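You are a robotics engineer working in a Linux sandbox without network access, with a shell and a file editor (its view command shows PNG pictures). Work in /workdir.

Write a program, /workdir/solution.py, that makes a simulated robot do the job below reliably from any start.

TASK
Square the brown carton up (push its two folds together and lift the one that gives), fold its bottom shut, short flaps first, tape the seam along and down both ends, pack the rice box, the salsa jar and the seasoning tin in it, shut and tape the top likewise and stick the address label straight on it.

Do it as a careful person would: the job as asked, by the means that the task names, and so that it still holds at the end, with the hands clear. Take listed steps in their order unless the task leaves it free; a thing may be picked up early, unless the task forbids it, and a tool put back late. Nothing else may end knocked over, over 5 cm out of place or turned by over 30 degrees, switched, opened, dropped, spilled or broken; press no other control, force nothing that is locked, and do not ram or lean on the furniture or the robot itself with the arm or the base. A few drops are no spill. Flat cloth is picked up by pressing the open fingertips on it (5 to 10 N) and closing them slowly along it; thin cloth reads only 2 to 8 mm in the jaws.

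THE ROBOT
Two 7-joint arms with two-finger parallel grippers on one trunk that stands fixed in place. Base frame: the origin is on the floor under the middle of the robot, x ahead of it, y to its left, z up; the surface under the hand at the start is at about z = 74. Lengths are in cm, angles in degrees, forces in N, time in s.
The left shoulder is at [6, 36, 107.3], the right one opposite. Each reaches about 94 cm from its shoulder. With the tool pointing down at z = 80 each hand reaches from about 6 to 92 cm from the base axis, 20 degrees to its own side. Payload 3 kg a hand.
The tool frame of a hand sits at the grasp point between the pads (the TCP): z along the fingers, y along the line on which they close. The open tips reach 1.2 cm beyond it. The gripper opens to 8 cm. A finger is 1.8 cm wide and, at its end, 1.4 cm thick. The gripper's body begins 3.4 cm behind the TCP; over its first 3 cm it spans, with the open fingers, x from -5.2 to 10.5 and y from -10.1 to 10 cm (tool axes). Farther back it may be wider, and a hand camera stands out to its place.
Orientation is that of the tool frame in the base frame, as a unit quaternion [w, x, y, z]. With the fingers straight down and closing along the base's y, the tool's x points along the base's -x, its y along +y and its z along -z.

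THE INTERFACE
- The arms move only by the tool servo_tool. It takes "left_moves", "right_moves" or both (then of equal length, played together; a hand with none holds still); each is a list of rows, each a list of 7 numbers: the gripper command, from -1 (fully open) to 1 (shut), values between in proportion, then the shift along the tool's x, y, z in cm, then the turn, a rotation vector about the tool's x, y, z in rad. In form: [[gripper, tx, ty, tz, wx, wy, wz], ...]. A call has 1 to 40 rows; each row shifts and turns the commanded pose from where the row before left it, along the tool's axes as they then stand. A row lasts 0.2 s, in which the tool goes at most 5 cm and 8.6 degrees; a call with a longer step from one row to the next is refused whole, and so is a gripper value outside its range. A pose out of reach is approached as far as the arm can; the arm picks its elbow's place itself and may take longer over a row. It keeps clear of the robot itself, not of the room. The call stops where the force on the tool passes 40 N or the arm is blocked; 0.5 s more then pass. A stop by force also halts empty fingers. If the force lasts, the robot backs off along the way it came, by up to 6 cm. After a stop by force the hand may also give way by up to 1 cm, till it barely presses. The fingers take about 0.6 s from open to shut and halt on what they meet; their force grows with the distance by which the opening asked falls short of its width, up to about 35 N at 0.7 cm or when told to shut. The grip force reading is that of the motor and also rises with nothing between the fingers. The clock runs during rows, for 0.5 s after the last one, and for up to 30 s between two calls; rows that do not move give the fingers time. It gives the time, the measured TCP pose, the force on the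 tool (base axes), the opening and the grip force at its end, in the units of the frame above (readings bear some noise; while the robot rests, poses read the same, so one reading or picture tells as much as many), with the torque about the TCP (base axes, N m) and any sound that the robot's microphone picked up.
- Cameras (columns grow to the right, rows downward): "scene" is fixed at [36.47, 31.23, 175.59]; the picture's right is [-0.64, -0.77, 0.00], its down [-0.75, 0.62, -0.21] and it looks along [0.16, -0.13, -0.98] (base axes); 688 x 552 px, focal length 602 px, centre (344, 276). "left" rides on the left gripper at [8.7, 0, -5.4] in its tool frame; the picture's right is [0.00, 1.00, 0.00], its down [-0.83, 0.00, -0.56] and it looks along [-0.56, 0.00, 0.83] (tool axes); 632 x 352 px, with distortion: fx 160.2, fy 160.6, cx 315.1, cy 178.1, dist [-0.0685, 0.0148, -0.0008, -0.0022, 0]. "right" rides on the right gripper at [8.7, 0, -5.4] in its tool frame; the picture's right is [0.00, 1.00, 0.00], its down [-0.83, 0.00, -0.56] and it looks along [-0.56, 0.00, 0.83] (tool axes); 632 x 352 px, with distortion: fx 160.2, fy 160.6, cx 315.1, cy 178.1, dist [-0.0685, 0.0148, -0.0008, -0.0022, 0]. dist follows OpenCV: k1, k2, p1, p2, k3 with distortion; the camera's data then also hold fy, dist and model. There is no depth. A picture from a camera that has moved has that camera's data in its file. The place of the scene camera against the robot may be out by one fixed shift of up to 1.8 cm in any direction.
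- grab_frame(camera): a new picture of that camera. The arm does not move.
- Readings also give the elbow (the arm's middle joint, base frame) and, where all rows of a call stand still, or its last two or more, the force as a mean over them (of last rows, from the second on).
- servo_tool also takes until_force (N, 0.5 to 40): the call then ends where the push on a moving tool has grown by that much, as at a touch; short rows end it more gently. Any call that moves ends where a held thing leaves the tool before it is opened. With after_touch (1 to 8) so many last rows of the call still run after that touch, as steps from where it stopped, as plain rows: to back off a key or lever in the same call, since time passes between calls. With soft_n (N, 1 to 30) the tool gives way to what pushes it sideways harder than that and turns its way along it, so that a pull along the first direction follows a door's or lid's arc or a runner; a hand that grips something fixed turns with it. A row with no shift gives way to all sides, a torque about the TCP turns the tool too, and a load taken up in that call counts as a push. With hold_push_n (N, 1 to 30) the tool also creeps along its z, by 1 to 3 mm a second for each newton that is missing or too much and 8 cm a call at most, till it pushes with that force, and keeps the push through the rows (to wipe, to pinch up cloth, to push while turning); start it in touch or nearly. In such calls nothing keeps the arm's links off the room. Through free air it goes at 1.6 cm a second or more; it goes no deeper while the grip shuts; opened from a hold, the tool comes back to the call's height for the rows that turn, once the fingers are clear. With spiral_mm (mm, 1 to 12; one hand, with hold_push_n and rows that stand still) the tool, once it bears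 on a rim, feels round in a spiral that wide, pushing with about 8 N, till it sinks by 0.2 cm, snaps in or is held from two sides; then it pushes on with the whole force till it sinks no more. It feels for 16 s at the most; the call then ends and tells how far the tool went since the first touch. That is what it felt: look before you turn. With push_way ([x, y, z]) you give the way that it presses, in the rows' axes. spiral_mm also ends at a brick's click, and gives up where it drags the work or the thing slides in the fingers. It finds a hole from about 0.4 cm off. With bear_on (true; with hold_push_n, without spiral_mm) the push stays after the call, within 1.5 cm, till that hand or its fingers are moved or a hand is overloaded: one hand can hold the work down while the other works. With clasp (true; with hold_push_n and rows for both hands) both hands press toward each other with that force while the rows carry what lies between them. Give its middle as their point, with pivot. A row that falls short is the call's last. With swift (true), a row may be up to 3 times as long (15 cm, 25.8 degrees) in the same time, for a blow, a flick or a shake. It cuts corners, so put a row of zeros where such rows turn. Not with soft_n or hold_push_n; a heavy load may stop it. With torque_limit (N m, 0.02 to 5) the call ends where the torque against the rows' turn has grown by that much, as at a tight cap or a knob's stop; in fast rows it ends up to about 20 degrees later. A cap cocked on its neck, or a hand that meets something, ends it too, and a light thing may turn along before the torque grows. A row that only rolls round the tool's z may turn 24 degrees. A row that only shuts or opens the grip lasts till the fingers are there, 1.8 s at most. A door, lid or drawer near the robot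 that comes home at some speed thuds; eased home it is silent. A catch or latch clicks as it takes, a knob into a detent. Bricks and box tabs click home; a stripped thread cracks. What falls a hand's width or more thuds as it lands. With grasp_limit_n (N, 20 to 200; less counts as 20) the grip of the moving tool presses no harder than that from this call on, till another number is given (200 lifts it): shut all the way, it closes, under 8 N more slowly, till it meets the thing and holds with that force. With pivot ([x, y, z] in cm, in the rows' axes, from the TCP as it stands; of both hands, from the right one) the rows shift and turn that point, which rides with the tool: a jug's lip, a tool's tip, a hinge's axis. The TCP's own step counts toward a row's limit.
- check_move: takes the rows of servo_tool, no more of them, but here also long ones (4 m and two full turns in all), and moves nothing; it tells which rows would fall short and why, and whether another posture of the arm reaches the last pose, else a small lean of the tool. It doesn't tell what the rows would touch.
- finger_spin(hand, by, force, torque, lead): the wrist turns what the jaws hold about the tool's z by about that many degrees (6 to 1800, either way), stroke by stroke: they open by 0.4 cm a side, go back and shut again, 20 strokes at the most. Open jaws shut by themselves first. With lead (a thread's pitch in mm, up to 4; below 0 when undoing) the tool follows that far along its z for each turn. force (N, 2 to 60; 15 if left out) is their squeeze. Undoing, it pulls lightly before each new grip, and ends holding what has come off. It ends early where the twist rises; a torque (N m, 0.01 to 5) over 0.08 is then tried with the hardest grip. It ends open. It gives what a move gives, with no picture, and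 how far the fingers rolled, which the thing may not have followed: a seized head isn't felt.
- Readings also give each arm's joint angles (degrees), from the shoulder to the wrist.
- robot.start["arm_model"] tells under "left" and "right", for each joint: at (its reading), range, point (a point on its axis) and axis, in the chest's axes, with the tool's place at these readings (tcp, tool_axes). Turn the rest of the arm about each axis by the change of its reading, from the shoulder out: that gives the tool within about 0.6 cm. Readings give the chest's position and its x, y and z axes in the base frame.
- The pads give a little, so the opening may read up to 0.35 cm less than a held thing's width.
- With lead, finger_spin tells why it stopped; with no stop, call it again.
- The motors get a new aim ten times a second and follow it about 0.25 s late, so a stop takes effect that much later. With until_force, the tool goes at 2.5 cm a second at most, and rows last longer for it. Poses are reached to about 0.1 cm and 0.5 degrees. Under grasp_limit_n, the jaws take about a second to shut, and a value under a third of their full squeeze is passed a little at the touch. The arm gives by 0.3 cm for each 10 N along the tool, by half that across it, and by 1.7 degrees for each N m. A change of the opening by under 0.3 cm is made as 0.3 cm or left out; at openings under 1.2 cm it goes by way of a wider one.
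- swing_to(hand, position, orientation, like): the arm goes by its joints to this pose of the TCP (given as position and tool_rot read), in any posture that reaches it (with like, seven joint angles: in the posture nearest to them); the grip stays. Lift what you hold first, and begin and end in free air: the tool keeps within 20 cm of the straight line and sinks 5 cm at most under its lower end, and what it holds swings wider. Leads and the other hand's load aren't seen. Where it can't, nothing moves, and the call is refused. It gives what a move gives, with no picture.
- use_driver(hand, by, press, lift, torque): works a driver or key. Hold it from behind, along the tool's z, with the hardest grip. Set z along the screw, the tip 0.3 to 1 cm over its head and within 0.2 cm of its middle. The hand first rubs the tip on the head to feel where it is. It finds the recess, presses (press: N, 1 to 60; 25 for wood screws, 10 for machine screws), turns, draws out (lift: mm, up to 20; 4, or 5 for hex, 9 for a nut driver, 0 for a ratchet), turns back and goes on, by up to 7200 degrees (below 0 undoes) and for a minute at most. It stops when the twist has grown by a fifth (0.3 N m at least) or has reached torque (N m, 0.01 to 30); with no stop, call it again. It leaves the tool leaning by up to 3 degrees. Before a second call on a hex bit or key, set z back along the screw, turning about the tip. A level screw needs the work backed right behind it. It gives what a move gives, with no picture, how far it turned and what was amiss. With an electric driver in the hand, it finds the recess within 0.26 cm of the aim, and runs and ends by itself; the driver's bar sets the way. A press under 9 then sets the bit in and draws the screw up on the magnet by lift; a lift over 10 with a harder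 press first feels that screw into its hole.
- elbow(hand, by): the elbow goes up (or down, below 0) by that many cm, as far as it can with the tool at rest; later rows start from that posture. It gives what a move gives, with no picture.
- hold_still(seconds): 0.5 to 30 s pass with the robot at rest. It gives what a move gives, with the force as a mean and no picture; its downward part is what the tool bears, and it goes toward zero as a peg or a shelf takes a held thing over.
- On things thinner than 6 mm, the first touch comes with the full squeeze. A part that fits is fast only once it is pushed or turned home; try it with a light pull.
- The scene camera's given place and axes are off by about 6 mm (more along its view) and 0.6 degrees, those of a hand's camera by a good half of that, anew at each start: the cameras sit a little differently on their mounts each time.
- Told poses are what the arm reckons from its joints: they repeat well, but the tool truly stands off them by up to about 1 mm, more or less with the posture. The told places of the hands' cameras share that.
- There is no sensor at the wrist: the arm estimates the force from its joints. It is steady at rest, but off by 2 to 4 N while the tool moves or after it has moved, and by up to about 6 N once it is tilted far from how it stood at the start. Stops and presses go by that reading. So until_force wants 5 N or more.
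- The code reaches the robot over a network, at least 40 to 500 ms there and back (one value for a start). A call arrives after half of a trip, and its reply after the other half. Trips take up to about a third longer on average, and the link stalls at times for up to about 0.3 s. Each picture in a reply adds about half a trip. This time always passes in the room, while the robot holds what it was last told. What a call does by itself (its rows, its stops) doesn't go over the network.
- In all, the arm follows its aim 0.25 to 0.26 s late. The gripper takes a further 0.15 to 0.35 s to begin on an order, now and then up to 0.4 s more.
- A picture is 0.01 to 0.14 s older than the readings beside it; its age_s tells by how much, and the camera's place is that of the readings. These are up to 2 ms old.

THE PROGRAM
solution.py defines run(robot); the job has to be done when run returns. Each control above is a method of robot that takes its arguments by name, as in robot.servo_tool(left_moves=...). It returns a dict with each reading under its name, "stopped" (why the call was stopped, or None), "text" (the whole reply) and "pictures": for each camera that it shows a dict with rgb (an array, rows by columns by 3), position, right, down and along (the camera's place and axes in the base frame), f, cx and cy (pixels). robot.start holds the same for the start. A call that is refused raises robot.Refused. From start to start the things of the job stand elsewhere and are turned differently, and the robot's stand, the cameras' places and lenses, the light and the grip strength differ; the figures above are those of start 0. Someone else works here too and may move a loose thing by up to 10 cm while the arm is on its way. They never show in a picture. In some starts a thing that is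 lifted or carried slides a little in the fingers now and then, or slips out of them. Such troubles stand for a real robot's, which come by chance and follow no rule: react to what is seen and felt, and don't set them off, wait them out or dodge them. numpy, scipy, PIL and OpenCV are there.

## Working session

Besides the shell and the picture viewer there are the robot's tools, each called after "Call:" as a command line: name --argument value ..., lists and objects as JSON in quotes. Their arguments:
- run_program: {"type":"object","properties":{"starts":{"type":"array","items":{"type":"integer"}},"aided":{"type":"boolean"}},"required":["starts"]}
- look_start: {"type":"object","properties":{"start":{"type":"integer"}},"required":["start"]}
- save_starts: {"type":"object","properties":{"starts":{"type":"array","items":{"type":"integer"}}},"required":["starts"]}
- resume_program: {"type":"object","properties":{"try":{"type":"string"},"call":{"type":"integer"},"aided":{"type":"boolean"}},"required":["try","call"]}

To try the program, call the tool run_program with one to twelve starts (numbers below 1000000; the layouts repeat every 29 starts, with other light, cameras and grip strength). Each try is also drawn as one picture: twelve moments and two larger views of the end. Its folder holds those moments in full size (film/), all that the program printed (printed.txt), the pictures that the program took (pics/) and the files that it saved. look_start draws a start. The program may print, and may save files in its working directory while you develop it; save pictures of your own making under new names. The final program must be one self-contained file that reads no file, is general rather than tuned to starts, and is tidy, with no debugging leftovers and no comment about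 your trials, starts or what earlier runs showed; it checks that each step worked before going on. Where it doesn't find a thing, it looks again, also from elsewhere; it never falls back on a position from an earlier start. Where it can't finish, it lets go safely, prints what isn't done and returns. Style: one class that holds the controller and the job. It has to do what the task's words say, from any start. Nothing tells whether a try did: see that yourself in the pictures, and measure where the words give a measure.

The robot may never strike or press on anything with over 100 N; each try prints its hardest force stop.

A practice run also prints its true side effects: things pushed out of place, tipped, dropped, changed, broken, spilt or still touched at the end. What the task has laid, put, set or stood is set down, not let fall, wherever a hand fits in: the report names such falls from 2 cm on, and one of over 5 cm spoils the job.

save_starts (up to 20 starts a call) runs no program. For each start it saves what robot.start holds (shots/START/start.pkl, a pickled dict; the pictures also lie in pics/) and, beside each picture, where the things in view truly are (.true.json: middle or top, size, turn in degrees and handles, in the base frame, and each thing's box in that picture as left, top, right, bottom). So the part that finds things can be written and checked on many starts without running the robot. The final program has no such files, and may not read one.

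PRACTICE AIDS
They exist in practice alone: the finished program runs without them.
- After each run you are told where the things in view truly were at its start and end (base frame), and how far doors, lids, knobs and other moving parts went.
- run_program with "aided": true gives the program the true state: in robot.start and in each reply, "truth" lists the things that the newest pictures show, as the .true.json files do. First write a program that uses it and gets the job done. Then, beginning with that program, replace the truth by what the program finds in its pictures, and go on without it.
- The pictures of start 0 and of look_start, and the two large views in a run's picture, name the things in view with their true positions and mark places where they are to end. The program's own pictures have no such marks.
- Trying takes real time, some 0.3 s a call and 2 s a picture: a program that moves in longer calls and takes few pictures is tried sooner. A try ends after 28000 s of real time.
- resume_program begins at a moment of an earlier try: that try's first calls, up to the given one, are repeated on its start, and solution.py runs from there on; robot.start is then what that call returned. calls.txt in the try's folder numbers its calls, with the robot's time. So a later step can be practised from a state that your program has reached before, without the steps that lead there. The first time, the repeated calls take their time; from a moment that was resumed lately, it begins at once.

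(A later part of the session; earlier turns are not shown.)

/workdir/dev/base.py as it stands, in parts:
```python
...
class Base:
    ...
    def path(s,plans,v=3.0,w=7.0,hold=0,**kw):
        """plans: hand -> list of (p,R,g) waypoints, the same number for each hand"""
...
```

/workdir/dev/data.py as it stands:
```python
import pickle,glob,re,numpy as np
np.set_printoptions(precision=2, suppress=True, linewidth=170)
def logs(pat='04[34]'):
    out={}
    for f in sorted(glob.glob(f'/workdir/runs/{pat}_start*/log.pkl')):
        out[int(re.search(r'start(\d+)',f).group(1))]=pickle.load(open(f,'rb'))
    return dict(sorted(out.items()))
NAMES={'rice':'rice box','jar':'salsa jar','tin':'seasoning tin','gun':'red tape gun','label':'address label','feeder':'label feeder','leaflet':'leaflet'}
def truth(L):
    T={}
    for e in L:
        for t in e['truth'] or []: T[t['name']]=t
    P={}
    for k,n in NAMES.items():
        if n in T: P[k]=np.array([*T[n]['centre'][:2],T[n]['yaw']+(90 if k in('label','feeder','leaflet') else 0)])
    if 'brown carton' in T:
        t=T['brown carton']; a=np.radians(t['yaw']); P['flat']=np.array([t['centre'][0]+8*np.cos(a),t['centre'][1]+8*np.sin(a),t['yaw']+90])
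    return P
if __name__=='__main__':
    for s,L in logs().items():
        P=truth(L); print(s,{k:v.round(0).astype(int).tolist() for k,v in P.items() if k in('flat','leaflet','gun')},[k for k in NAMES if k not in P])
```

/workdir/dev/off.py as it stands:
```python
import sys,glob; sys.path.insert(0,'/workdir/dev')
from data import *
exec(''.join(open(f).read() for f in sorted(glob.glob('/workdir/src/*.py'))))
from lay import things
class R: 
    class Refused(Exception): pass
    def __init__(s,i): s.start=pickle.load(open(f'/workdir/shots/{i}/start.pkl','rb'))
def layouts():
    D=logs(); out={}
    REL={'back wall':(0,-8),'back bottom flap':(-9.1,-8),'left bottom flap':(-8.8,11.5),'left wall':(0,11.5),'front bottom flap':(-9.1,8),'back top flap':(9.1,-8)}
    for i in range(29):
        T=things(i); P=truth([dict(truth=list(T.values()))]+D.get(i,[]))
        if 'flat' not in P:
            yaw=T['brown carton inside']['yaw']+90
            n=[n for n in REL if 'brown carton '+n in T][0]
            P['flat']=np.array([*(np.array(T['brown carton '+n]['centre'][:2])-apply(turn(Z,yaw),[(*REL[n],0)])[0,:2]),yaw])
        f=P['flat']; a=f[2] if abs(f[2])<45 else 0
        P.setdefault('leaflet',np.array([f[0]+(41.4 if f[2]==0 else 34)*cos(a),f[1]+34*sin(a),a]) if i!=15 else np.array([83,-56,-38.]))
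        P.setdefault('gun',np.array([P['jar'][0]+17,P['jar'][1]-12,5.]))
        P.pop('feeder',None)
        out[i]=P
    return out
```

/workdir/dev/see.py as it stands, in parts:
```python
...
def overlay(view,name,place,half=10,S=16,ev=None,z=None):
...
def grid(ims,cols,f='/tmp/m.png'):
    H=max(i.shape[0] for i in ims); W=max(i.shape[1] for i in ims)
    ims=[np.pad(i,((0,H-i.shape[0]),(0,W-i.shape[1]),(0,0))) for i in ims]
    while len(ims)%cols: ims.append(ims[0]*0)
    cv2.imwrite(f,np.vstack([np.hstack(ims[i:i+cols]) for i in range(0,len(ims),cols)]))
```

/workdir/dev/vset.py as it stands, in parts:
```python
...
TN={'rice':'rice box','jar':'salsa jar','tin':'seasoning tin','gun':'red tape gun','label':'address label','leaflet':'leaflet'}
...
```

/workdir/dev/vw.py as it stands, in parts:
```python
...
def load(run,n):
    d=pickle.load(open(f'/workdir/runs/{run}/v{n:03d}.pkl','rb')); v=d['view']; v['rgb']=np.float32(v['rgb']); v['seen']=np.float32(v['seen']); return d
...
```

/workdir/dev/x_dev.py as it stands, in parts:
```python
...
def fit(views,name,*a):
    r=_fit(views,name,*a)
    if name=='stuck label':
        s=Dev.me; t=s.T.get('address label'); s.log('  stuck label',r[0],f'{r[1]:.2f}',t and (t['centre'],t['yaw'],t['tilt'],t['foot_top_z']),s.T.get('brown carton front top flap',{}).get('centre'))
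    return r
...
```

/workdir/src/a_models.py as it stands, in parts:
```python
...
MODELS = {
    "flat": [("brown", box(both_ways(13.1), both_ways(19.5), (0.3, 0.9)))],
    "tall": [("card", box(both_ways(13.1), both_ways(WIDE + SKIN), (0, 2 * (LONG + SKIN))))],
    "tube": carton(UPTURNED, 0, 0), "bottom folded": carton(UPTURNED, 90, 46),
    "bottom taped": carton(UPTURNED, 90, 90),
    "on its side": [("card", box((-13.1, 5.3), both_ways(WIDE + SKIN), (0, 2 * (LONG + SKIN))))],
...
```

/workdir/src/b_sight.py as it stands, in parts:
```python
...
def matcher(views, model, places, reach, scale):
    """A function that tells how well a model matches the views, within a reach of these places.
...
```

```bash
cd /workdir; sed -n 290,560p src/d_job.py; ls dev; cat dev/go.sh
```

```text
        self.go(hand, shift(z=12) @ self.aim[hand])

    def put_back(self):
        name, place = self.held.name, self.home if self.held.name == "gun" else self.held.place
        self.set_down(frame(place) @ self.held.grasp, 2.4)
        self.places[name] = place

    def take_gun(self):
        """Pick up the gun. It belongs where it lay first, or where someone else has since moved it."""
        before = self.find("gun")
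        place = self.pick("gun", ["right"]).place
        if self.home is None or np.linalg.norm((place - before)[:2]) > 3:
            self.home = place

    def gun_is_home(self):
        off = self.find("gun") - self.home
        return np.hypot(*off[:2]) < 3 and abs(wrap(off[2])) < 18

    def return_gun(self):
        if not self.gun_is_home():
            self.take_gun()
            self.put_back()
            self.inspect(self.state)

    def set_aside(self, name, work, swept):
        """Move one of the goods to a free place on the table that is within reach and well away from the work."""
        here, blocks, leans = self.places[name], self.obstacles(name), (0, 35, -35)
        size, swept = np.linalg.norm(bounds(self.model(name))[1][:2]), swept[swept[:, 2] < TABLE + 15]
        shoulders = {hand: self.arms[hand]["points"][1, :2] for hand in HANDS}
        packers = [hand for hand in HANDS if np.linalg.norm(shoulders[hand] - work[:2]) < 78]
        hand = self.choose(*(self.grasp_options(name, hands, None, leans) for hands in (packers, HANDS)))[0]
        needed = [shoulders[each] for each in ([hand] if hand in packers else HANDS)]

        def spot_costs(place):
            reach = np.linalg.norm(place[:2] - needed, axis=1)
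            yield (np.linalg.norm(place - here) / 30 + (max(42 - np.linalg.norm((place - work)[:2]), 0) / 6) ** 2
                   + (max(reach.max() - 64, 32 - reach.min(), 0) / 5) ** 2 + crowding(self.support(place) - size - 1, 4))
            room = np.array([(*place[:2], TABLE + 3, size + 2), (*place[:2], TABLE + 20, 11)])
            yield crowding(clearance(room, blocks).min(), 6)
            yield crowding((np.linalg.norm(swept[:, :2] - place[:2], axis=1) - swept[:, 3]).min() - size, 6)

        spots = [np.array([x, y, here[2]]) for x in range(24, 91, 2) for y in range(-80, 81, 2)]
        place = self.choose((spot, spot_costs(spot)) for spot in spots)
        held = self.pick(name, [hand], lambda grasp, _: [frame(place, z) @ grasp for z in (TABLE + 20, TABLE)], leans)
        self.set_down(frame(place) @ held.grasp, 2.4)
        self.places[name] = place

    def tape(self, hinge):
        parts, start = taping(hinge), self.places["carton"]
        tasks = [task_of(sum(parts, []), ["gun"], GUN_BALLS)]
        self.settle([(0, start, tasks, None)],
                    ((cost, end, tasks, partial(carrying_task, shoving, self.state, start, end, hinge)) for end, cost in self.spots()))
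        if self.places["carton"] is not start:
            self.inspect(self.state)
        pose = frame(self.places["carton"])
        self.take_gun()
        self.opening["left"], straight = OPEN, self.width("right")
        self.enter(ways_of(sum(parts, []), pose), self.obstacles("carton"))
        if self.width("right") > straight + 0.08:
            raise RuntimeError("the gun has turned in the fingers")
        self.play(parts[0], pose)
        offset = np.zeros(3)
        for part, direction, give in zip(parts[1:], (-pose[:3, 0], -Z, pose[:3, 0]), (0.15, 0.08, 0.2)):
            self.bear(direction, give, first=part is parts[1])
            offset += direction * (((self.aim["right"] - pose @ part[0][1][0][1])[:3, 3] - offset) @ direction)
            if part is parts[-1]:       # turning in the fingers, the gun has lowered its roller
                offset[2] += 7 * (self.width("right") - straight)
            self.play(part, pose, offset)
        self.put_back()

    def bear(self, direction, give, first):
        """Press the roller on a face, until the turning gun has spread the fingers so far at most.

        At first, press only until tape unrolls.
        """
        heard, width = len(self.sounds), self.width("right")
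        self.feel("right", direction, 6.5, lambda: self.width("right") > width + give or (
            first and any("rip" in sound for sound in self.sounds[heard:])))

    def taped(self, before, state):
        """Tell by sight whether tape runs along the seam and down both ends."""
        views, pose, top = self.inspect(state, before), frame(self.places["carton"]), bounds(state)[1][2]
        self.state = before
        if not shows_tape(views, pose, [(x, top) for x in np.linspace(-10.5, 10.5, 15)]):
            return False
        for end in (-1, 1):
            hand, _ = self.enter_best([[pose @ shift(end * LONG, 0, top + 9) @ turn(Z, yaw) @ shift(4 * end) @ pointing(-Z, end * X)]
                                       for yaw in (0, -45, 45)], OPEN)
            if not shows_tape([self.snap(hand)], pose, [(end * (LONG + SKIN), top - down) for down in (1.2, 2.2, 3.2)]):
                return False
        self.state = state
        return True

    def pack(self, name):
        def onward(grasp, width):
            end = frame(self.places["carton"]) @ stowing(name, grasp, width)
            return [shift(z=20) @ end, end]

        self.find(name)
        if cheapest(self.grasp_options(name, HANDS, onward)) is None:
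            self.set_aside(name, self.places["carton"], placed(frame(self.places["carton"]), lattice(*bounds(self.state))))
        held = self.pick(name, HANDS, onward)
        self.set_down(onward(held.grasp, held.width)[1], 1.2)

    def packed(self, name):
        area = filling(self.inspect("spread"), frame(self.places["carton"]))
        if area < self.filled + 11:
            return False
        self.filled = area
        self.places.pop(name, None)
        return True

    # The label

    def stick_label(self):
        """Peel the label off its feeder by the overhang, and lay it on the carton from its far end on."""
        feeder, carton = frame(self.places["label"]), frame(self.places["carton"])

        def label_costs(hand, tilt, side):
            way, blocks = feeder @ peeling(tilt, side), self.obstacles("label")
            yield abs(tilt - 45) / 10 + crowding(clearance(hand_balls(way), blocks).min(), 1.5)
            yield self.effort({hand: way}, blocks)
            yield self.effort({hand: carton @ laying(side)}, self.obstacles("carton"))

        hand, tilt, side = self.choose((option, label_costs(*option))
                                       for option in itertools.product(HANDS, (37, 45, 53), (1, -1)))
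        way = feeder @ peeling(tilt, side)
        self.enter_alone(hand, way, 4.6, self.obstacles("label"))
        self.go(hand, way[0], rest=1)
        if not self.still_there([hand], "label"):
            raise RuntimeError("the label is not where it was")
        self.go(hand, way[1], step=1, rest=1)
        self.grip(1.4, hand)
        self.go(hand, way[2], step=0.4)
        self.grip(0, hand)
        self.go(hand, *way[3:], step=0.7)
        self.load[hand] = [(0, 0, z, 3) for z in (4, 8)]
        way = carton @ laying(side)
        self.enter({hand: way}, self.obstacles("carton"))
        self.load[hand] = ()
        for _ in range(3):      # it may cling to the finger rather than to the carton
            self.grip(0, hand)
            self.go(hand, way[0], rest=3)
            self.go(hand, *way[1:-3], step=0.4, rest=5)
            self.opening[hand] = 1.4
            self.go(hand, way[-3], rest=4)
            self.go(hand, *way[-2:], step=0.4)
            self.go(hand, shift(z=12) @ way[-1], rest=1)
            if self.label_place([self.snap(hand)]) is not None:
                return

    def label_place(self, views=None):
        """The label's place, if it is seen lying straight on the carton."""
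        views = views or self.inspect("top taped")
        place = self.places["carton"]
        found, merit = fit(views, "stuck label", [(*(frame(place) @ LABEL_PLACE)[:2, 3], place[2])])
        return found if merit > SEEN and abs(wrap(found[2] - place[2], 180)) < 10 else None

    def press_label(self):
        """Dab the label down all over; wiping would drag the carton along."""
        pose = frame(self.label_place(), TABLE + UPRIGHT + SKIN + TIP)
        hand, way = self.enter_best([[pose @ shift(x, 0, 1) @ pointing(-Z, side * X) for x in np.linspace(4.6, -4.6, 5)]
                                     for side in (1, -1)], 0)
        for opening, spots in ((0, way), (4, way[::-1])):
            self.grip(opening, hand)
            for spot in spots:
                self.go(hand, spot, shift(z=-0.6) @ spot, step=1, rest=1)
                self.feel(hand, -Z, 7)
                self.go(hand, spot, step=1)

    # The job

    def get_clear(self, hand):
        """Back off and rise. An arm that is folded up has to reach out before it can rise or swing."""
        self.aim[hand] = self.pose(hand)
        self.shunned[hand].append(self.joints(hand))
        out = (self.aim[hand][:3, 3] - self.arms[hand]["points"][1]) * (1, 1, 0)
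        for length in (0, 7):
            with contextlib.suppress(*self.troubles):
                self.go(hand, shift(*length * out / np.linalg.norm(out)) @ self.aim[hand] @ shift(z=-2), step=1, jolts=2)
                self.rise(hand)
                if self.aim[hand][0, 3] < 33:
                    above = at_height(self.aim[hand], HIGH + 8)
                    self.go(hand, above, shift(42 - above[0, 3]) @ above)
                return

    def let_go(self):
        """After a mishap, get both hands clear, and put back what they hold or find what they have lost."""
        for _ in range(4):
            for hand in HANDS:
                self.get_clear(hand)
            with contextlib.suppress(*self.troubles):
                if self.held and self.holding():
                    return self.put_back()
                lost, self.held, self.load = self.held, None, {hand: () for hand in HANDS}
                return lost and self.find(lost.name)

    def attempt(self, step, worked):
        """Do a step until it is seen to have worked; give the last trouble if it never does."""
        self.shunned = {hand: [] for hand in HANDS}
        for _ in range(6):
            trouble = "it does not look done"
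            for action in (step, worked, worked, worked):
                try:
                    done = action()
                except self.troubles as error:
                    done, trouble = None, str(error)
                    self.let_go()
                if self.held or (action is worked and done is not None):
                    break
            if done or done is None:
                break
        return None if done else trouble

    def became(self, before, after):
        self.inspect(after, before)
        return self.state == after

    def steps(self):
        """The steps of the job: what each is, how it is done, and how it is checked."""
        def perform(script):
            return partial(self.perform, either_way(script))

        def became(*states):
            return partial(self.became, *states)

        return_gun = "put the tape gun back", self.return_gun, self.gun_is_home
        return [("find the things", self.survey, lambda: len(self.table) > 1),
                ("square the carton up", self.square, became("flat", "tall")),
                ("stand it on its top", self.upturn, became("tall", "tube")),
                ("fold its bottom", perform(folding_bottom()), became("tube", "bottom folded")),
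                ("tape its bottom", partial(self.tape, UPTURNED), partial(self.taped, "bottom folded", "bottom taped")),
                return_gun,
                ("turn it on its side", self.turn_over, became("bottom taped", "on its side")),
                ("turn it upright", self.turn_over, became("on its side", "open")),
                ("spread its top flaps", perform(spreading()), became("open", "spread")),
                *((f"pack the {name}", partial(self.pack, name), partial(self.packed, name)) for name in GOODS),
                ("fold its top", perform(folding_top()), became("spread", "top folded")),
                ("tape its top", partial(self.tape, UPRIGHT), partial(self.taped, "top folded", "top taped")),
                return_gun,
                ("lay the label on it", self.stick_label, lambda: self.label_place() is not None),
                ("press the label down", self.press_label, lambda: self.label_place() is not None)]

    def work(self):
        steps = self.steps()
        for index, (_, step, worked) in enumerate(steps):
            trouble = self.attempt(step, worked)
            if trouble:
                print(f"Not done ({trouble}):", "; ".join(what for what, _, _ in steps[index:]))
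                return


def run(robot):
    Packer(robot).work()
__pycache__
base.py
build.py
data.py
diag.py
ed.py
ev.py
ex.py
f1.py
go.sh
iktest.py
kin.py
last.py
lay.py
lay2.py
lg
map.py
mkset.py
mont.py
off.py
plan.py
py
see.py
shots.py
t_enter.py
t_fit.py
t_label.py
t_lid.py
t_packed.py
t_plan.py
t_search.py
t_survey.py
t_table.py
t_tape.py
t_tape2.py
t_tape3.py
t_why.py
tl
vs.py
vset.py
vw.py
walls.py
x_dev.py
x_reach.py
x_survey.py
#!/bin/sh
# usage: go.sh "args of drive" [appendix]
cd /workdir; printf 'def run(robot):\n    drive(robot%s)\n' "${1:+,$1}" > /tmp/tail.py; python dev/build.py dev/x_dev.py ${2:-/tmp/tail.py}; python -c "import ast;ast.parse(open('solution.py').read())"
```

```bash
cd /workdir; cat dev/x_dev.py dev/vs.py dev/vw.py dev/vset.py dev/lg; ls runs | tail -30
```

```text
import pickle,time,os,glob,traceback,sys,re
np.set_printoptions(precision=1, suppress=True, linewidth=170)
NAMES={'rice':'rice box','jar':'salsa jar','tin':'seasoning tin','gun':'red tape gun','label':'address label','leaflet':'leaflet'}
class Count:
    def __init__(s,r): s.r=r; s.n=0; s.start=r.start; s.Refused=r.Refused
    def __getattr__(s,k):
        f=getattr(s.r,k)
        def g(**kw):
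            t=time.time()
            try: r=f(**kw)
            except s.Refused as e:
                if k!='swing_to': Dev.me.log('     REFUSED',k,str(e)[:200])
                raise
            s.n+=1
            if k=='check_move' and 'every row' not in r['text']: Dev.me.log('     check',f'{time.time()-t:.1f}s',r['text'][:230])
            return r
        return g
_fit,_shows=fit,shows_tape
_filling=filling
def filling(*a):
    r=_filling(*a); Dev.me.log('  filling',round(r)); return r
def shows_tape(views,pose,line):
    r=_shows(views,pose,line); Dev.me.log('  tape?',np.array(line[0]),r); return r
def fit(views,name,*a):
    r=_fit(views,name,*a)
    if name=='stuck label':
        s=Dev.me; t=s.T.get('address label'); s.log('  stuck label',r[0],f'{r[1]:.2f}',t and (t['centre'],t['yaw'],t['tilt'],t['foot_top_z']),s.T.get('brown carton front top flap',{}).get('centre'))
    return r
class Dev(Packer):
    T={}; QUIET=False; nv=0; issues=[]; STRICT=False
    def log(s,*a): print(f"[{s.robot.n} t{s.reading['time']:.0f}]",*a,file=s.out); s.out.flush()
    def note(s,r):
        for t in r.get('truth') or []: s.T[t['name']]=t
        n=len(s.sounds); r=super().note(r); st=r.get('stopped') or ''
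        if s.sounds[n:] or st and 'as much as' not in st: s.log('   >>',*s.sounds[n:],st[:110])
        return r
    def carton_truth(s):
        T=s.T
        if 'brown carton' not in T: return ''
        o=' '.join(f"{n.split()[2][:2]}{n.split()[3][0].upper()}{t['now']:.0f}" for n,t in sorted(T.items()) if 'now' in t and 'carton' in n and abs(t['now'])>0.5)
        t=T['brown carton']; return f"{t['centre']} yaw {t['yaw']} tilt {t.get('tilt')} {o}"
    def snap(s,h):
        v=super().snap(h); s.nv+=1
        pickle.dump(dict(view=dict(v,rgb=np.float16(v['rgb']),seen=np.float16(v['seen'])),T=dict(s.T),places=dict(s.places),state=s.state,hand=h,pose=s.pose(h)),open(f'v{s.robot.n:03d}.pkl','wb'))
        return v
    def identify(s,views,name,*a):
        r=super().identify(views,name,*a); t=s.T.get(NAMES[name])
        s.log('  IDENT',name,r and (s.model(name),s.places[name]),r and [round(float(search(views,m,*a,s.others(name),s.table[0])[1]),2) for m in MODELS if m.startswith(name)],t and (t['centre'],t['yaw'],t.get('tilt')))
        return r
    def track(s,views,name,*k):
        old=s.places[name].copy(); r=super().track(views,name,*k); model=s.model(name); p=s.places[name]; t=s.T.get(NAMES.get(name))
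        show=name=='carton' or len(views)==1 or np.linalg.norm((p-old)[:2])>0.8
        m=show and _fit(views,model or name,[p])[1]
        if name=='carton': s.log('  see',model,p,f'{m:.2f}','moved',p-old,s.carton_truth())
        elif show: s.log('  see',name,p,f'{m:.2f}','moved',p-old,'err',t and (p[:2]-t['centre'][:2]).round(2).tolist(),t and round(wrap(p[2]-t['yaw'],90),1))
        return r
    def inspect(s,*states):
        v=super().inspect(*states)
        if len(states)>1: s.log('  merits',*[f"{m}={_fit(v,m,[s.places['carton']])[1]:.2f}" for m in states])
        return v
    def choose(s,*options):
        t=time.process_time(); c=super().choose(*options)
        s.log('  chose',[x.args[4:] if isinstance(x,partial) else x if not isinstance(x,np.ndarray) or x.ndim==1 else x[:3,[0,3]].T.ravel() for x in c if not isinstance(x,list)] if isinstance(c,tuple) else c,f'{time.process_time()-t:.0f}s'); return c
    def move(s,ways,*a,**k):
        moved=[h for h in ways if len(ways)==1 or not np.allclose(ways[h][-1],s.aim[h],atol=.01)]
        try: return super().move(ways,*a,**k)
        finally:
            if (k.get('rest') or k.get('until_force')) and not s.QUIET: s.log('     mv',*[f"{h[0]} {s.pose(h)[:3,3]} F{s.force(h)} w{s.width(h)}" for h in ways if h in moved])
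    def feel(s,h,d,force,enough=bool):
        a=s.aim[h]; s.QUIET=True; f0=s.force(h); H=[]
        def e(): H.append(round(float((f0-s.force(h))@d),1)); return enough()
        try: super().feel(h,d,force,e)
        finally: s.QUIET=False; s.log('     felt',round((s.aim[h]-a)[:3,3]@d,1),H[-6:],round(float((f0-s.force(h))@d),1),'w',s.width(h))
    def swing(s,h,*a):
        try: super().swing(h,*a)
        except s.robot.Refused as e: s.log('     refused',h,s.joints(h).round(0),a[1].round(0),len(a),str(e)[:140]); raise
        s.log('     swing',h,s.joints(h).round(0),'off',np.abs(s.joints(h)-a[1]).max().round(0))
    def holding(s):
        r=super().holding(); s.held and s.log('     holding',s.held[1],r,s.width(s.held[0]),'grip',s.reading[s.held[0]+'_finger_force']); return r
    def let_go(s):
        e=sys.exc_info()[1]; where=[f.name for f in traceback.extract_tb(e.__traceback__)][1:]
        s.log('TROUBLE',repr(e)[:150],where); status(s,'',s.out); s.issues.append(f'{s.step}@{s.robot.n}:{str(e)[:60]}'); super().let_go()
def start(robot,resume=None):
    robot=Count(robot); first=0
    s=Dev(robot) if not resume else Dev.__new__(Dev)
    if resume:
        folder,first=resume; folder=glob.glob(f'/workdir/runs/{folder}*')[0]
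        d=pickle.load(open(f'{folder}/state{first}.pkl','rb')); s.__dict__.update(dict(held=None,fallen={},home=None,filled=0,shunned={h:[] for h in HANDS}),**d); s.robot=robot; robot.n=d['calls']; s.troubles=RuntimeError,robot.Refused
    s.out=open('log.txt','w'); s.note(robot.start); Dev.me=s
    return s,first
def save(s,i):
    d={k:v for k,v in s.__dict__.items() if k not in('robot','out','troubles')}; d['calls']=s.robot.n; d['held']=None; pickle.dump(d,open(f'state{i}.pkl','wb'))
def drive(robot,resume=None,last=99,hook=None):
    s,first=start(robot,resume); t0=time.time(); hook and hook(s)
    for i,(name,step,worked) in enumerate(s.steps()):
        if i<first: continue
        save(s,i); s.step=i
        if i>last: break
        s.log('STEP',i,name)
        def check():
            try: r=worked()
            except s.troubles as e: s.log('CHECK ERROR',repr(e)[:150]); s.issues.append(f'{i}@{s.robot.n}:check {str(e)[:50]}'); raise
            if not r: s.log('NOT DONE'); s.issues.append(f'{i}@{s.robot.n}:notdone')
            return r
        try: trouble=s.attempt(step,check)
        except Exception as e: s.log(traceback.format_exc()[-900:]); trouble=repr(e)
        if trouble: save(s,99); print('FAILED',i,name,trouble[:150]); break
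        if i==0: s.log(s.places,s.table.round(2).tolist())
    else: save(s,i+1); print('all done')
    if s.issues: print(*s.issues[:8],sep=' | ')
    s.log('END real',round(time.time()-t0)); return s
def attach(robot,folder,step,calls):
    s,_=start(robot,(folder,step)); s.robot.n=calls; s.out=sys.stdout
    s.aim={h:s.pose(h) for h in HANDS}; s.opening={h:round(s.width(h)*2)/2 for h in HANDS}; return s
def status(s,tag='',file=None):
    o=[]
    for h in HANDS:
        o.append(f"{h[0]} {s.pose(h)[:3,3]} F{s.force(h)} q{s.joints(h).round(0)}")
    a,b=s.robot_balls('left')[4:,None],s.robot_balls('right')[None,4:]
    g=np.linalg.norm(a[...,:3]-b[...,:3],axis=-1)-a[...,3]-b[...,3]
    print(tag,re.sub(' +',' ',' | '.join(o)).replace('. ',' '),f'gap {g.min():.1f}',np.unravel_index(g.argmin(),g.shape)[0]+4,np.unravel_index(g.argmin(),g.shape)[1]+4,file=file)
def shot(s,cam,name,key='address'):
    from PIL import Image
    r=s.note(s.robot.grab_frame(camera=cam)); Image.fromarray(r['pictures'][cam]['rgb']).save(name+'.png')
    P=np.linalg.inv(frame(s.places['carton']))
    print(name,*[(apply(P,[x['centre']])[0].round(1).tolist(),round(wrap(x.get('yaw',0)-s.places['carton'][2],90),1),x.get('tilt'),x.get('foot_top_z')) for x in r.get('truth') or [] if key in x['name']])
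from vw import *
# vs.py run:call[:name] ... -> /tmp/o.png, with the believed outline of the named thing
ims=[]
for a in sys.argv[1:]:
    run,n,*name=a.split(':'); d=load(run,int(n)); v=d['view']; im=np.ascontiguousarray(raw(v,130))
    for nm in name:
        model=d['state'] if nm=='carton' else nm
        if nm in d['places']:
            for _,pts in MODELS[model]: cv2.polylines(im,[cv2.convexHull(np.int32(project(v,apply(frame(d['places'][nm]),pts))*16))],True,(255,0,255),1,shift=4)
    cv2.putText(im,a,(3,13),0,0.45,(0,255,255),1); ims.append(im[:,40:590])
grid(ims,2)
import sys,glob,pickle; sys.path.insert(0,'/workdir/dev')
from see import *
def load(run,n):
    d=pickle.load(open(f'/workdir/runs/{run}/v{n:03d}.pkl','rb')); v=d['view']; v['rgb']=np.float32(v['rgb']); v['seen']=np.float32(v['seen']); return d
def pair(run,n): return [load(run,k)['view'] for k in (n-1,n)]
def raw(v,gain=120): return np.uint8(np.clip(v['rgb'][:,:,::-1]*gain,0,255))
from vw import *
import re,os
TN={'rice':'rice box','jar':'salsa jar','tin':'seasoning tin','gun':'red tape gun','label':'address label','leaflet':'leaflet'}
def places_of(T):
    return truth([{'truth':list(T.values())}])
def surveys():
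    """latest survey per start"""
    out={}
    for f in sorted(glob.glob('/workdir/runs/*/v008.pkl')):
        run=f.split('/')[-2]
        if all(os.path.exists(f'/workdir/runs/{run}/v{n:03d}.pkl') for n in (4,5,9)): out[int(run.split('start')[1])]=run
    return out
if __name__=='__main__':
    print(surveys())
    print(sorted(logs()))
#!/bin/sh
# lg run_startN fromStep [toStep]
sed -n "/STEP $2 /,/STEP ${3:-99} /p" /workdir/runs/$1/log.txt | grep '^\[\|^ l \|Error' | grep -v '\^\^\|~~' | sed 's/  */ /g; s/\[ /[/g; s/ \]/]/g; s/np.float64//g; s/array//g' | cut -c1-${W:-190}
074_start10
075_start10
076_start12
077_start10
077_start11
077_start13
077_start15
077_start2
077_start4
077_start5
077_start6
077_start7
077_start8
078_start15
079_start29
079_start30
079_start32
079_start38
079_start41
079_start43
079_start44
079_start45
079_start46
079_start47
079_start48
079_start49
080_start45
081_start45
082_start30
083_start30
```

```bash
cd /workdir; cp -r src /tmp/src_084; (timeout 1500 dev/py dev/t_plan.py > /tmp/t_plan.out 2>&1 &) ; cat dev/see.py | head -40; dev/py dev/vs.py 083_start30:278:jar 083_start30:279:jar; grep -n IDENT runs/083_start30/log.txt runs/082_start30/log.txt | cut -c1-250
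```

```text
import sys; sys.path.insert(0,'/workdir/dev')
from data import *
for f in ('a_head','a_models','b_sight'): exec(open(f'/workdir/src/{f}.py').read())
def views(L,tag,cal=True):
    out=[]
    for e in L:
        if e['tag']==tag and e['cam']!='scene':
            h=e['cam']; T=e['pose'][h]
            f=[x for x in L if x['cam']==h][0]
            if 'err' not in f: f['err']=mount_error(f['pic'],f['pose'][h])
            out.append(prepare_view(make_view(e['pic'],T[:3,:3]@f['err']*cal),np.r_[e['balls']['left'],e['balls']['right']]))
    return out
def overlay(view,name,place,half=10,S=16,ev=None,z=None):
    model=MODELS[name]; z=z or TABLE+max(p[:,2].max() for _,p in model)
    c=np.concatenate(outlines(view,model,place,z)); c=(c.min(0)+c.max(0))/2
    xs,ys=np.meshgrid(c[0]+np.arange(-half,half,1/S),c[1]+np.arange(-half,half,1/S))
    px=project(view,np.dstack([xs,ys,np.full_like(xs,z)])); rgb=sample(view['rgb'],px); seen=sample(view['seen'],px)
    im=np.uint8(np.clip(rgb[:,:,::-1]*120*(.6+.4*seen[...,None]),0,255))
    if ev: im=np.uint8(127+127*evidence(rgb,ev)*seen)[...,None].repeat(3,2)
    im=np.ascontiguousarray(im)
    for o in outlines(view,model,place,z): cv2.polylines(im,[cv2.convexHull(np.int32((o-c+half)*S*16))],True,(255,255,0),1,shift=4)
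    return im[::-1]
def grid(ims,cols,f='/tmp/m.png'):
    H=max(i.shape[0] for i in ims); W=max(i.shape[1] for i in ims)
    ims=[np.pad(i,((0,H-i.shape[0]),(0,W-i.shape[1]),(0,0))) for i in ims]
    while len(ims)%cols: ims.append(ims[0]*0)
    cv2.imwrite(f,np.vstack([np.hstack(ims[i:i+cols]) for i in range(0,len(ims),cols)]))
runs/083_start30/log.txt:13:[256 t555]   IDENT rice ('rice', array([53.3, 62.3,  0.8])) [0.51, 0.34] ([53.2, 62.3, 77.6], -179.0, 0)
runs/083_start30/log.txt:24:[279 t592]   IDENT jar ('jar', array([113.4,  18.9,   0. ])) [0.46, 0.4] ([44.1, 40.3, 76.7], 0.0, 90)
runs/083_start30/log.txt:37:[305 t638]   IDENT tin ('tin lying', array([36.5, 47.6, 97.1])) [0.38, 0.55, 0.55] ([35.8, 47.2, 75.7], -10.0, 90)
runs/082_start30/log.txt:13:[252 t549]   IDENT rice ('rice', array([ 49.9,  67.7, 144.1])) [0.57, 0.35] ([49.8, 67.7, 77.6], 144.0, 0)
runs/082_start30/log.txt:25:[273 t582]   IDENT jar ('jar', array([108.8,  21.6,   0. ])) [0.46, 0.38] ([21.4, 0.7, 7.2], -91.0, 90)
runs/082_start30/log.txt:38:[295 t620]   IDENT tin ('tin on edge', array([ 38.1,  63.4, 109.8])) [0.06, 0.71, 0.77] ([37.7, 63.7, 76.8], 122.0, 90)
```

View /tmp/o.png

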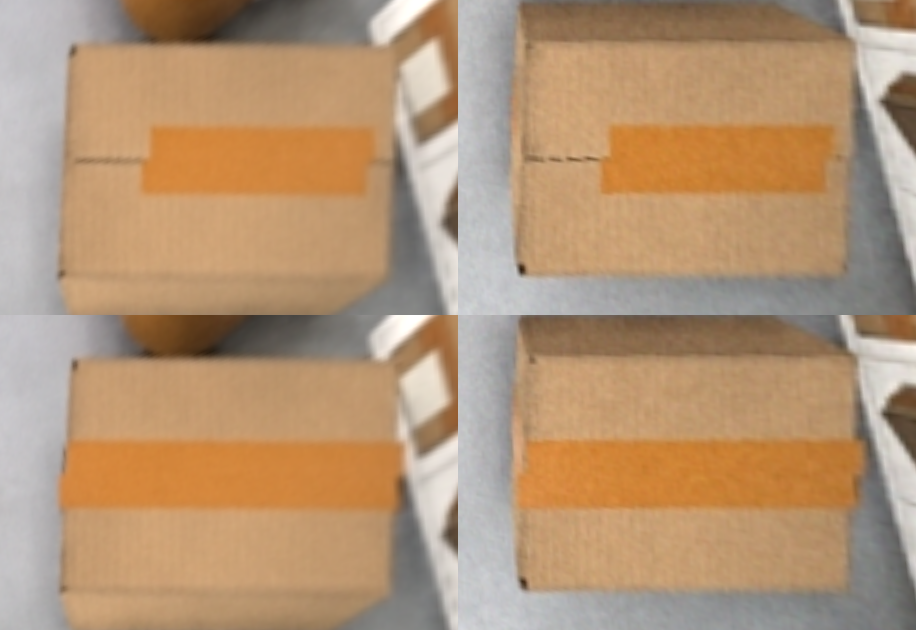

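View /tmp/m.png

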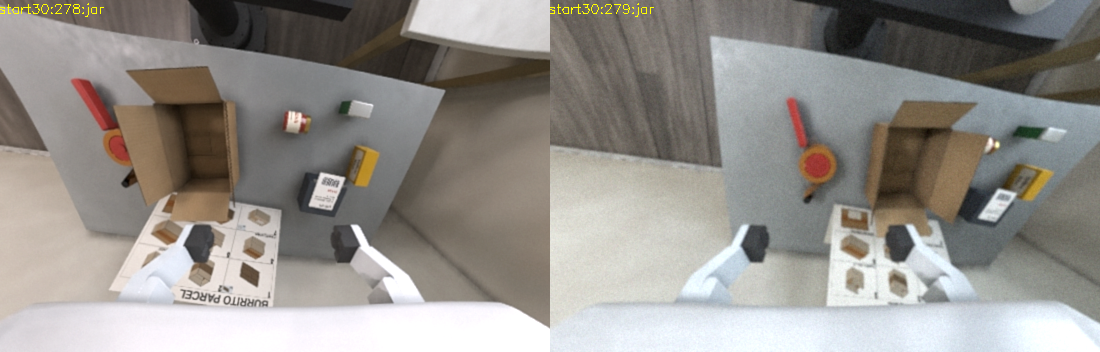

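```bash
cd /workdir; cat > /tmp/a.py <<'E'
import sys; sys.path.insert(0,'/workdir/dev')
from vset import *
ims=[]
for n in (278,279):
    d=load('083_start30',n); v=d['view']
    ims+= [overlay(v,'jar',(113.4,18.9,0)),overlay(v,'jar lying',(44.1,40.3,90)),overlay(v,'jar lying',(44.1,40.3,90),ev='red pale'),overlay(v,'jar lying',(44.1,40.3,90),ev='gold')]
grid(ims,4)
print(d['places'])
import json
for s in range(29):
    T=json.load(open(glob.glob(f'/workdir/shots/{s}/pics/*scene.true.json')[0]))
    T=T if isinstance(T,list) else T.get('things',T)
    print(s,{t['name'][:6]:round(float(np.hypot(*t['centre'][:2]))) for t in T if t['name'] in TN.values()},end=' ')
E
dev/py /tmp/a.py
```

```text
{'carton': array([53.76, 15.65,  6.92]), 'leaflet': array([83.35, 19.35, -3.6 ]), 'label': array([61.91, 52.47, -4.6 ]), 'tin': array([38.2 , 55.19, 89.45]), 'gun': array([ 54.16, -10.91,  21.02]), 'rice': array([53.33, 62.31,  0.83])}
0 {'rice b': 69, 'salsa ': 37, 'season': 64, 'addres': 78, 'red ta': 54, 'leafle': 89} 1 {'rice b': 67, 'salsa ': 30, 'season': 67, 'addres': 81, 'red ta': 55, 'leafle': 86} 2 {'rice b': 72, 'salsa ': 57, 'season': 84, 'addres': 92} 3 {'rice b': 91, 'salsa ': 62, 'season': 73, 'addres': 98, 'red ta': 78} 4 {'rice b': 71, 'salsa ': 47, 'season': 58, 'addres': 79, 'leafle': 93, 'red ta': 62} 5 {'rice b': 61, 'salsa ': 48, 'season': 82, 'addres': 82, 'red ta': 65, 'leafle': 99} 6 {'rice b': 69, 'salsa ': 48, 'season': 59, 'addres': 89, 'red ta': 71, 'leafle': 91} 7 {'rice b': 87, 'salsa ': 58, 'season': 72, 'addres': 91} 8 {'rice b': 64, 'salsa ': 35, 'season': 61, 'addres': 73, 'red ta': 54, 'leafle': 81} 9 {'rice b': 69, 'salsa ': 39, 'season': 64, 'addres': 74, 'leafle': 87} 10 {'rice b': 72, 'salsa ': 35, 'season': 71, 'addres': 81, 'red ta': 58} 11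 {'rice b': 69, 'salsa ': 44, 'season': 55, 'addres': 78, 'red ta': 60} 12 {'rice b': 80, 'salsa ': 45, 'season': 67, 'addres': 88} 13 {'rice b': 73, 'salsa ': 47, 'season': 45, 'addres': 86, 'red ta': 67} 14 {'rice b': 65, 'salsa ': 34, 'season': 57, 'addres': 71, 'leafle': 75} 15 {'rice b': 84, 'salsa ': 55, 'season': 90, 'addres': 91} 16 {'rice b': 57, 'salsa ': 36, 'season': 70, 'addres': 78, 'red ta': 61} 17 {'rice b': 61, 'salsa ': 32, 'season': 59, 'addres': 76, 'red ta': 57} 18 {'rice b': 72, 'salsa ': 46, 'season': 55, 'addres': 89, 'red ta': 73} 19 {'rice b': 73, 'salsa ': 48, 'season': 59, 'addres': 86} 20 {'rice b': 80, 'salsa ': 48, 'season': 67, 'addres': 82, 'red ta': 65} 21 {'rice b': 75, 'salsa ': 39, 'season': 68, 'addres': 86, 'red ta': 63, 'leafle': 81} 22 {'rice b': 64, 'salsa ': 48, 'season': 75, 'addres': 82, 'red ta': 65} 23 {'rice b': 79, 'salsa ': 61, 'season': 67, 'addres': 91} 24 {'rice b': 62, 'salsa ': 38, 'season': 57, 'addres': 70, 'red ta': 60} 25 {'rice b': 61, 'salsa ': 48, 'season': 67, 'addres': 82, 'red ta': 65} 26 {'rice b': 71, 'salsa ': 40, 'season': 53, 'addres': 76} 27 {'rice b': 85, 'salsa ': 59, 'season': 74, 'addres': 93, 'red ta': 85} 28 {'rice b': 77, 'salsa ': 42, 'season': 78, 'addres': 82, 'red ta': 58} 
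```

View /tmp/m.png

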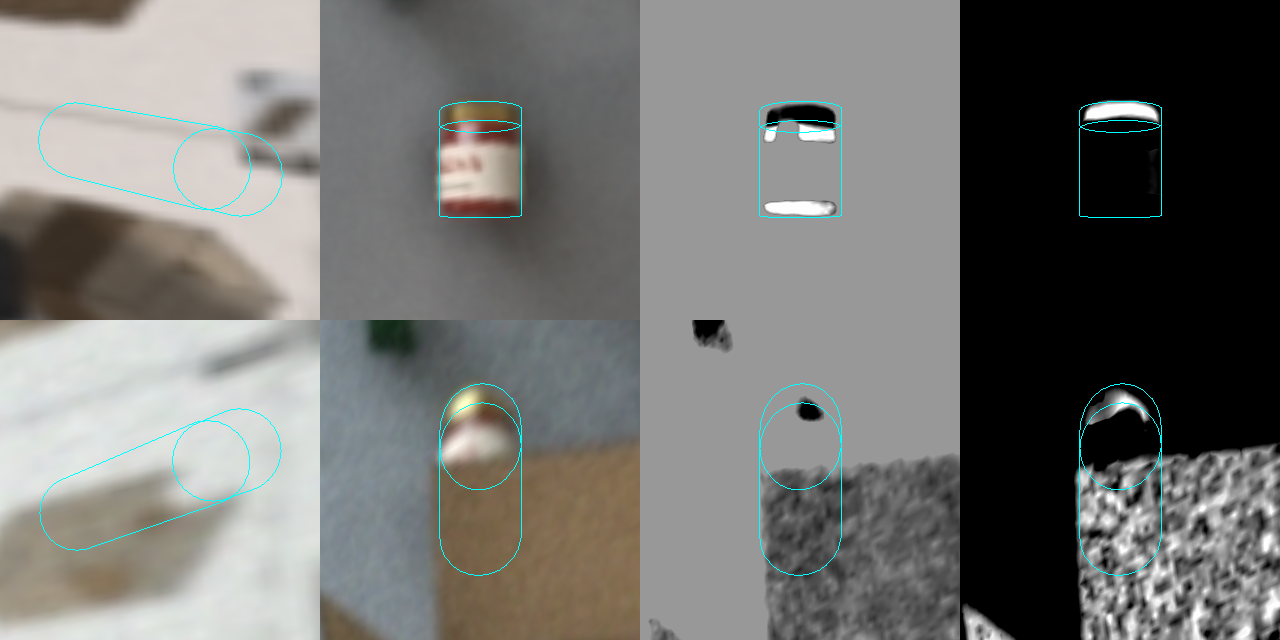

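```bash
cd /workdir; cat dev/t_fit.py dev/mkset.py dev/t_survey.py; cat /tmp/t_plan.out
```

```text
from vset import *
import collections
from multiprocessing import Pool
cv2.setNumThreads(1)
SET=pickle.load(open('/tmp/set.pkl','rb')); PER={'rice':180,'tin':180,'jar':1e-6}
seen=collections.Counter(); SUB=[]
for o in SET[::-1]:
    key=(o[0].split('start')[1],o[2],o[4]//8,tuple(np.round(o[3][:2]/5)))
    seen[key]+=1
    if seen[key]<=(2 if o[4]<30 else 1) and o[2] in (sys.argv[1:] or PER): SUB.append(o)
def job(o):
    run,n,k,p,dist,st=o; v=load(run,n)['view']; r=np.random.default_rng(n)
    q,m=fit([v],k,[p+r.normal(0,1,3)*(.5,.5,5)]); e=q-p; e[2]=wrap(e[2],PER[k]); return [np.hypot(*e[:2]),abs(e[2]),m]
R=np.array(Pool(2).map(job,SUB))
for k in sys.argv[1:] or PER:
  for near in (True,False):
    I=[i for i,o in enumerate(SUB) if o[2]==k and (o[4]<30)==near]; A=R[I]
    print(k,'near' if near else 'far',len(I),'err',np.percentile(A[:,0],[50,90]),'yaw',np.percentile(A[:,1],[50,90]),'merit',np.percentile(A[:,2],[0,5,25,50]))
    print('   bad',[f'{SUB[i][0][:3]}_{SUB[i][0][9:]}:{SUB[i][1]} {R[i]}' for i in I if R[i,0]>(.6 if near else 1.3) or R[i,1]>(7 if near else 20) or R[i,2]<.15][:14])
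from vset import *
# collect (run, call, name, true place) where the thing stands on the table in view
out=[]
for f in sorted(glob.glob('/workdir/runs/0[5-9]*/v*.pkl')):
    run,n=f.split('/')[-2],int(f.split('/v')[-1][:-4])
    try: d=load(run,n)
    except Exception: continue
    if 'hand' not in d: continue
    P=places_of(d['T']); v=d['view']
    for k in ('rice','jar','tin'):
        t=d['T'].get(TN[k])
        if not t or k not in d['places'] or abs(t['centre'][2]-77.6)>0.4 or np.linalg.norm(d['places'][k][:2]-P[k][:2])>1.5: continue
        pts=apply(frame(P[k]),np.concatenate([p for _,p in MODELS[k]]))
        if sample(v['seen'],project(v,pts[None])).mean()<0.8: continue
        dist=np.linalg.norm(v['eye'][:3,3]-(*P[k][:2],81))
        if dist<60: out.append((run,n,k,P[k],round(dist),d['state']))
pickle.dump(out,open('/tmp/set.pkl','wb'))
import collections; print(collections.Counter((o[2],o[4]//10*10) for o in out))
from vset import *
import time
from multiprocessing import Pool
cv2.setNumThreads(1)
PER={'flat':180,'rice':180,'tin':180,'jar':1e-6}
S=surveys()
def job(s):
    run=S[s]; d=load(run,9); P={**{('flat' if k=='carton' else k):v for k,v in load(run,13 if os.path.exists(f'/workdir/runs/{run}/v013.pkl') else 9)['places'].items()},**places_of(d['T'])}; V=pair(run,5)+pair(run,9); o={}
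    places={'flat':P['flat']}
    e1=table_of(V[:2],places)[0]; e2=table_of(V[2:],{k:v for k,v in P.items() if k in MODELS})[0]; o['edge']=[np.degrees(np.arctan2(*e1[1::-1]))%360,np.degrees(np.arctan2(*e2[1::-1]))%360,e1@(*P['flat'][:2],1),e2@(*P['flat'][:2],1)]
    for k in (sys.argv[1:] or THINGS):
        t=time.time(); p,m=search(V,k,P['flat'],62,places,e1); t=time.time()-t
        mt=fit(V,k,[P[k]])[1] if k in P else 0
        if p is None: o[k]=[9,9,9,m,mt,t]; continue
        places[k]=p
        e=p-P[k] if k in P else p*0; e[2]=wrap(e[2],PER.get(k,360)); o[k]=[*e,m,mt,t]
    return o
R=dict(zip(S,Pool(2).map(job,S)))
print('edge',[(s,np.round(r['edge']).tolist()) for s,r in R.items() if abs(r['edge'][0]-r['edge'][1])>2.5 or abs(r['edge'][2]-r['edge'][3])>1.5])
for k in (sys.argv[1:] or THINGS):
    A=np.array([r[k] for r in R.values()]); bad=[(s,np.round(r[k][:5],2).tolist()) for s,r in R.items() if (np.hypot(*r[k][:2])>.9 or abs(r[k][2])>6) and k!='leaflet']
    print(f'{k:8} mad',np.median(np.abs(A[:,:3]),0),'merit',np.sort(A[:,3])[:6],np.median(A[:,3]).round(2),'t %.1f'%A[:,5].max(),bad)
0 [46 16  0] [46 16 0] (1 0 0 0) | [52 16 6] (1,) (0 0 0 0 2 0 0) 16s | [52 16 6] (2,) (0 0 0 0 1 0 0 1) 7s | [54 16 6] (3,) (0 0 0 1 1 0 0 1) 8s | rice l | jar r | tin l
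```

```bash
cd /workdir; cat > /tmp/a.py <<'E'
import sys; sys.path.insert(0,'/workdir/dev')
from vset import *
import collections
cv2.setNumThreads(1)
SET=pickle.load(open('/tmp/set.pkl','rb'))
seen=collections.Counter(); SUB=[]
for o in SET[::-1]:
    key=(o[0].split('start')[1],o[2],o[4]//8,tuple(np.round(o[3][:2]/5)))
    seen[key]+=1
    if seen[key]<=1: SUB.append(o)
def comp(V,k,p):
    m=matcher(V,MODELS[k],[p],2.5,10); t=m(p); rim,body=t[0],t[1:].sum(0)
    parts=t[1:,0]/(t[1:,1]+0.03*body[2]+1e-9)
    return [rim[0]/rim[1],body[0]/body[1],parts.min(),parts.max()]
for k in ('jar','tin'):
  for near in (True,False):
    A=[]
    for run,n,kk,p,dist,st in SUB:
        if kk==k and (dist<30)==near:
            v=load(run,n)['view']; A.append(comp([v],k,fit([v],k,[p],False)[0]))
    A=np.array(A); print(k,near,len(A)); print(np.percentile(A,[0,3,10,50],axis=0).round(2).tolist())
for n in (278,279):
    v=load('083_start30',n)['view']
    print(np.round(comp([v],'jar lying',np.array((44.1,40.3,90))),2).tolist(),np.round(comp([v],'jar',np.array((44.1,40.3,90))),2).tolist(),np.round(comp([v],'jar',np.array((30,40.3,90))),2).tolist())
E
dev/py /tmp/a.py
```

```text
jar True 28
[[0.81, 0.72, 0.28, 0.82], [0.83, 0.74, 0.3, 0.83], [0.87, 0.75, 0.33, 0.84], [0.99, 0.78, 0.37, 0.86]]
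jar False 69
[[0.41, -0.39, -0.77, -0.16], [0.55, 0.14, -0.52, 0.22], [0.83, 0.29, -0.04, 0.75], [0.98, 0.68, 0.15, 0.83]]
tin True 34
[[0.26, 0.39, 0.16, 0.61], [0.33, 0.52, 0.18, 0.63], [0.54, 0.63, 0.26, 0.69], [0.84, 0.79, 0.63, 0.82]]
tin False 46
[[0.49, -0.67, -0.92, -0.42], [0.64, 0.01, -0.25, 0.19], [0.71, 0.53, 0.16, 0.59], [0.83, 0.68, 0.33, 0.86]]
[1.0, 0.19, -0.15, 0.3] [0.34, 0.06, 0.02, 0.27] [1.0, 0.18, 0.16, 0.17]
[0.57, -0.48, -0.6, -0.3] [0.63, -0.04, -0.25, 0.18] [1.0, 0.14, 0.12, 0.14]
```

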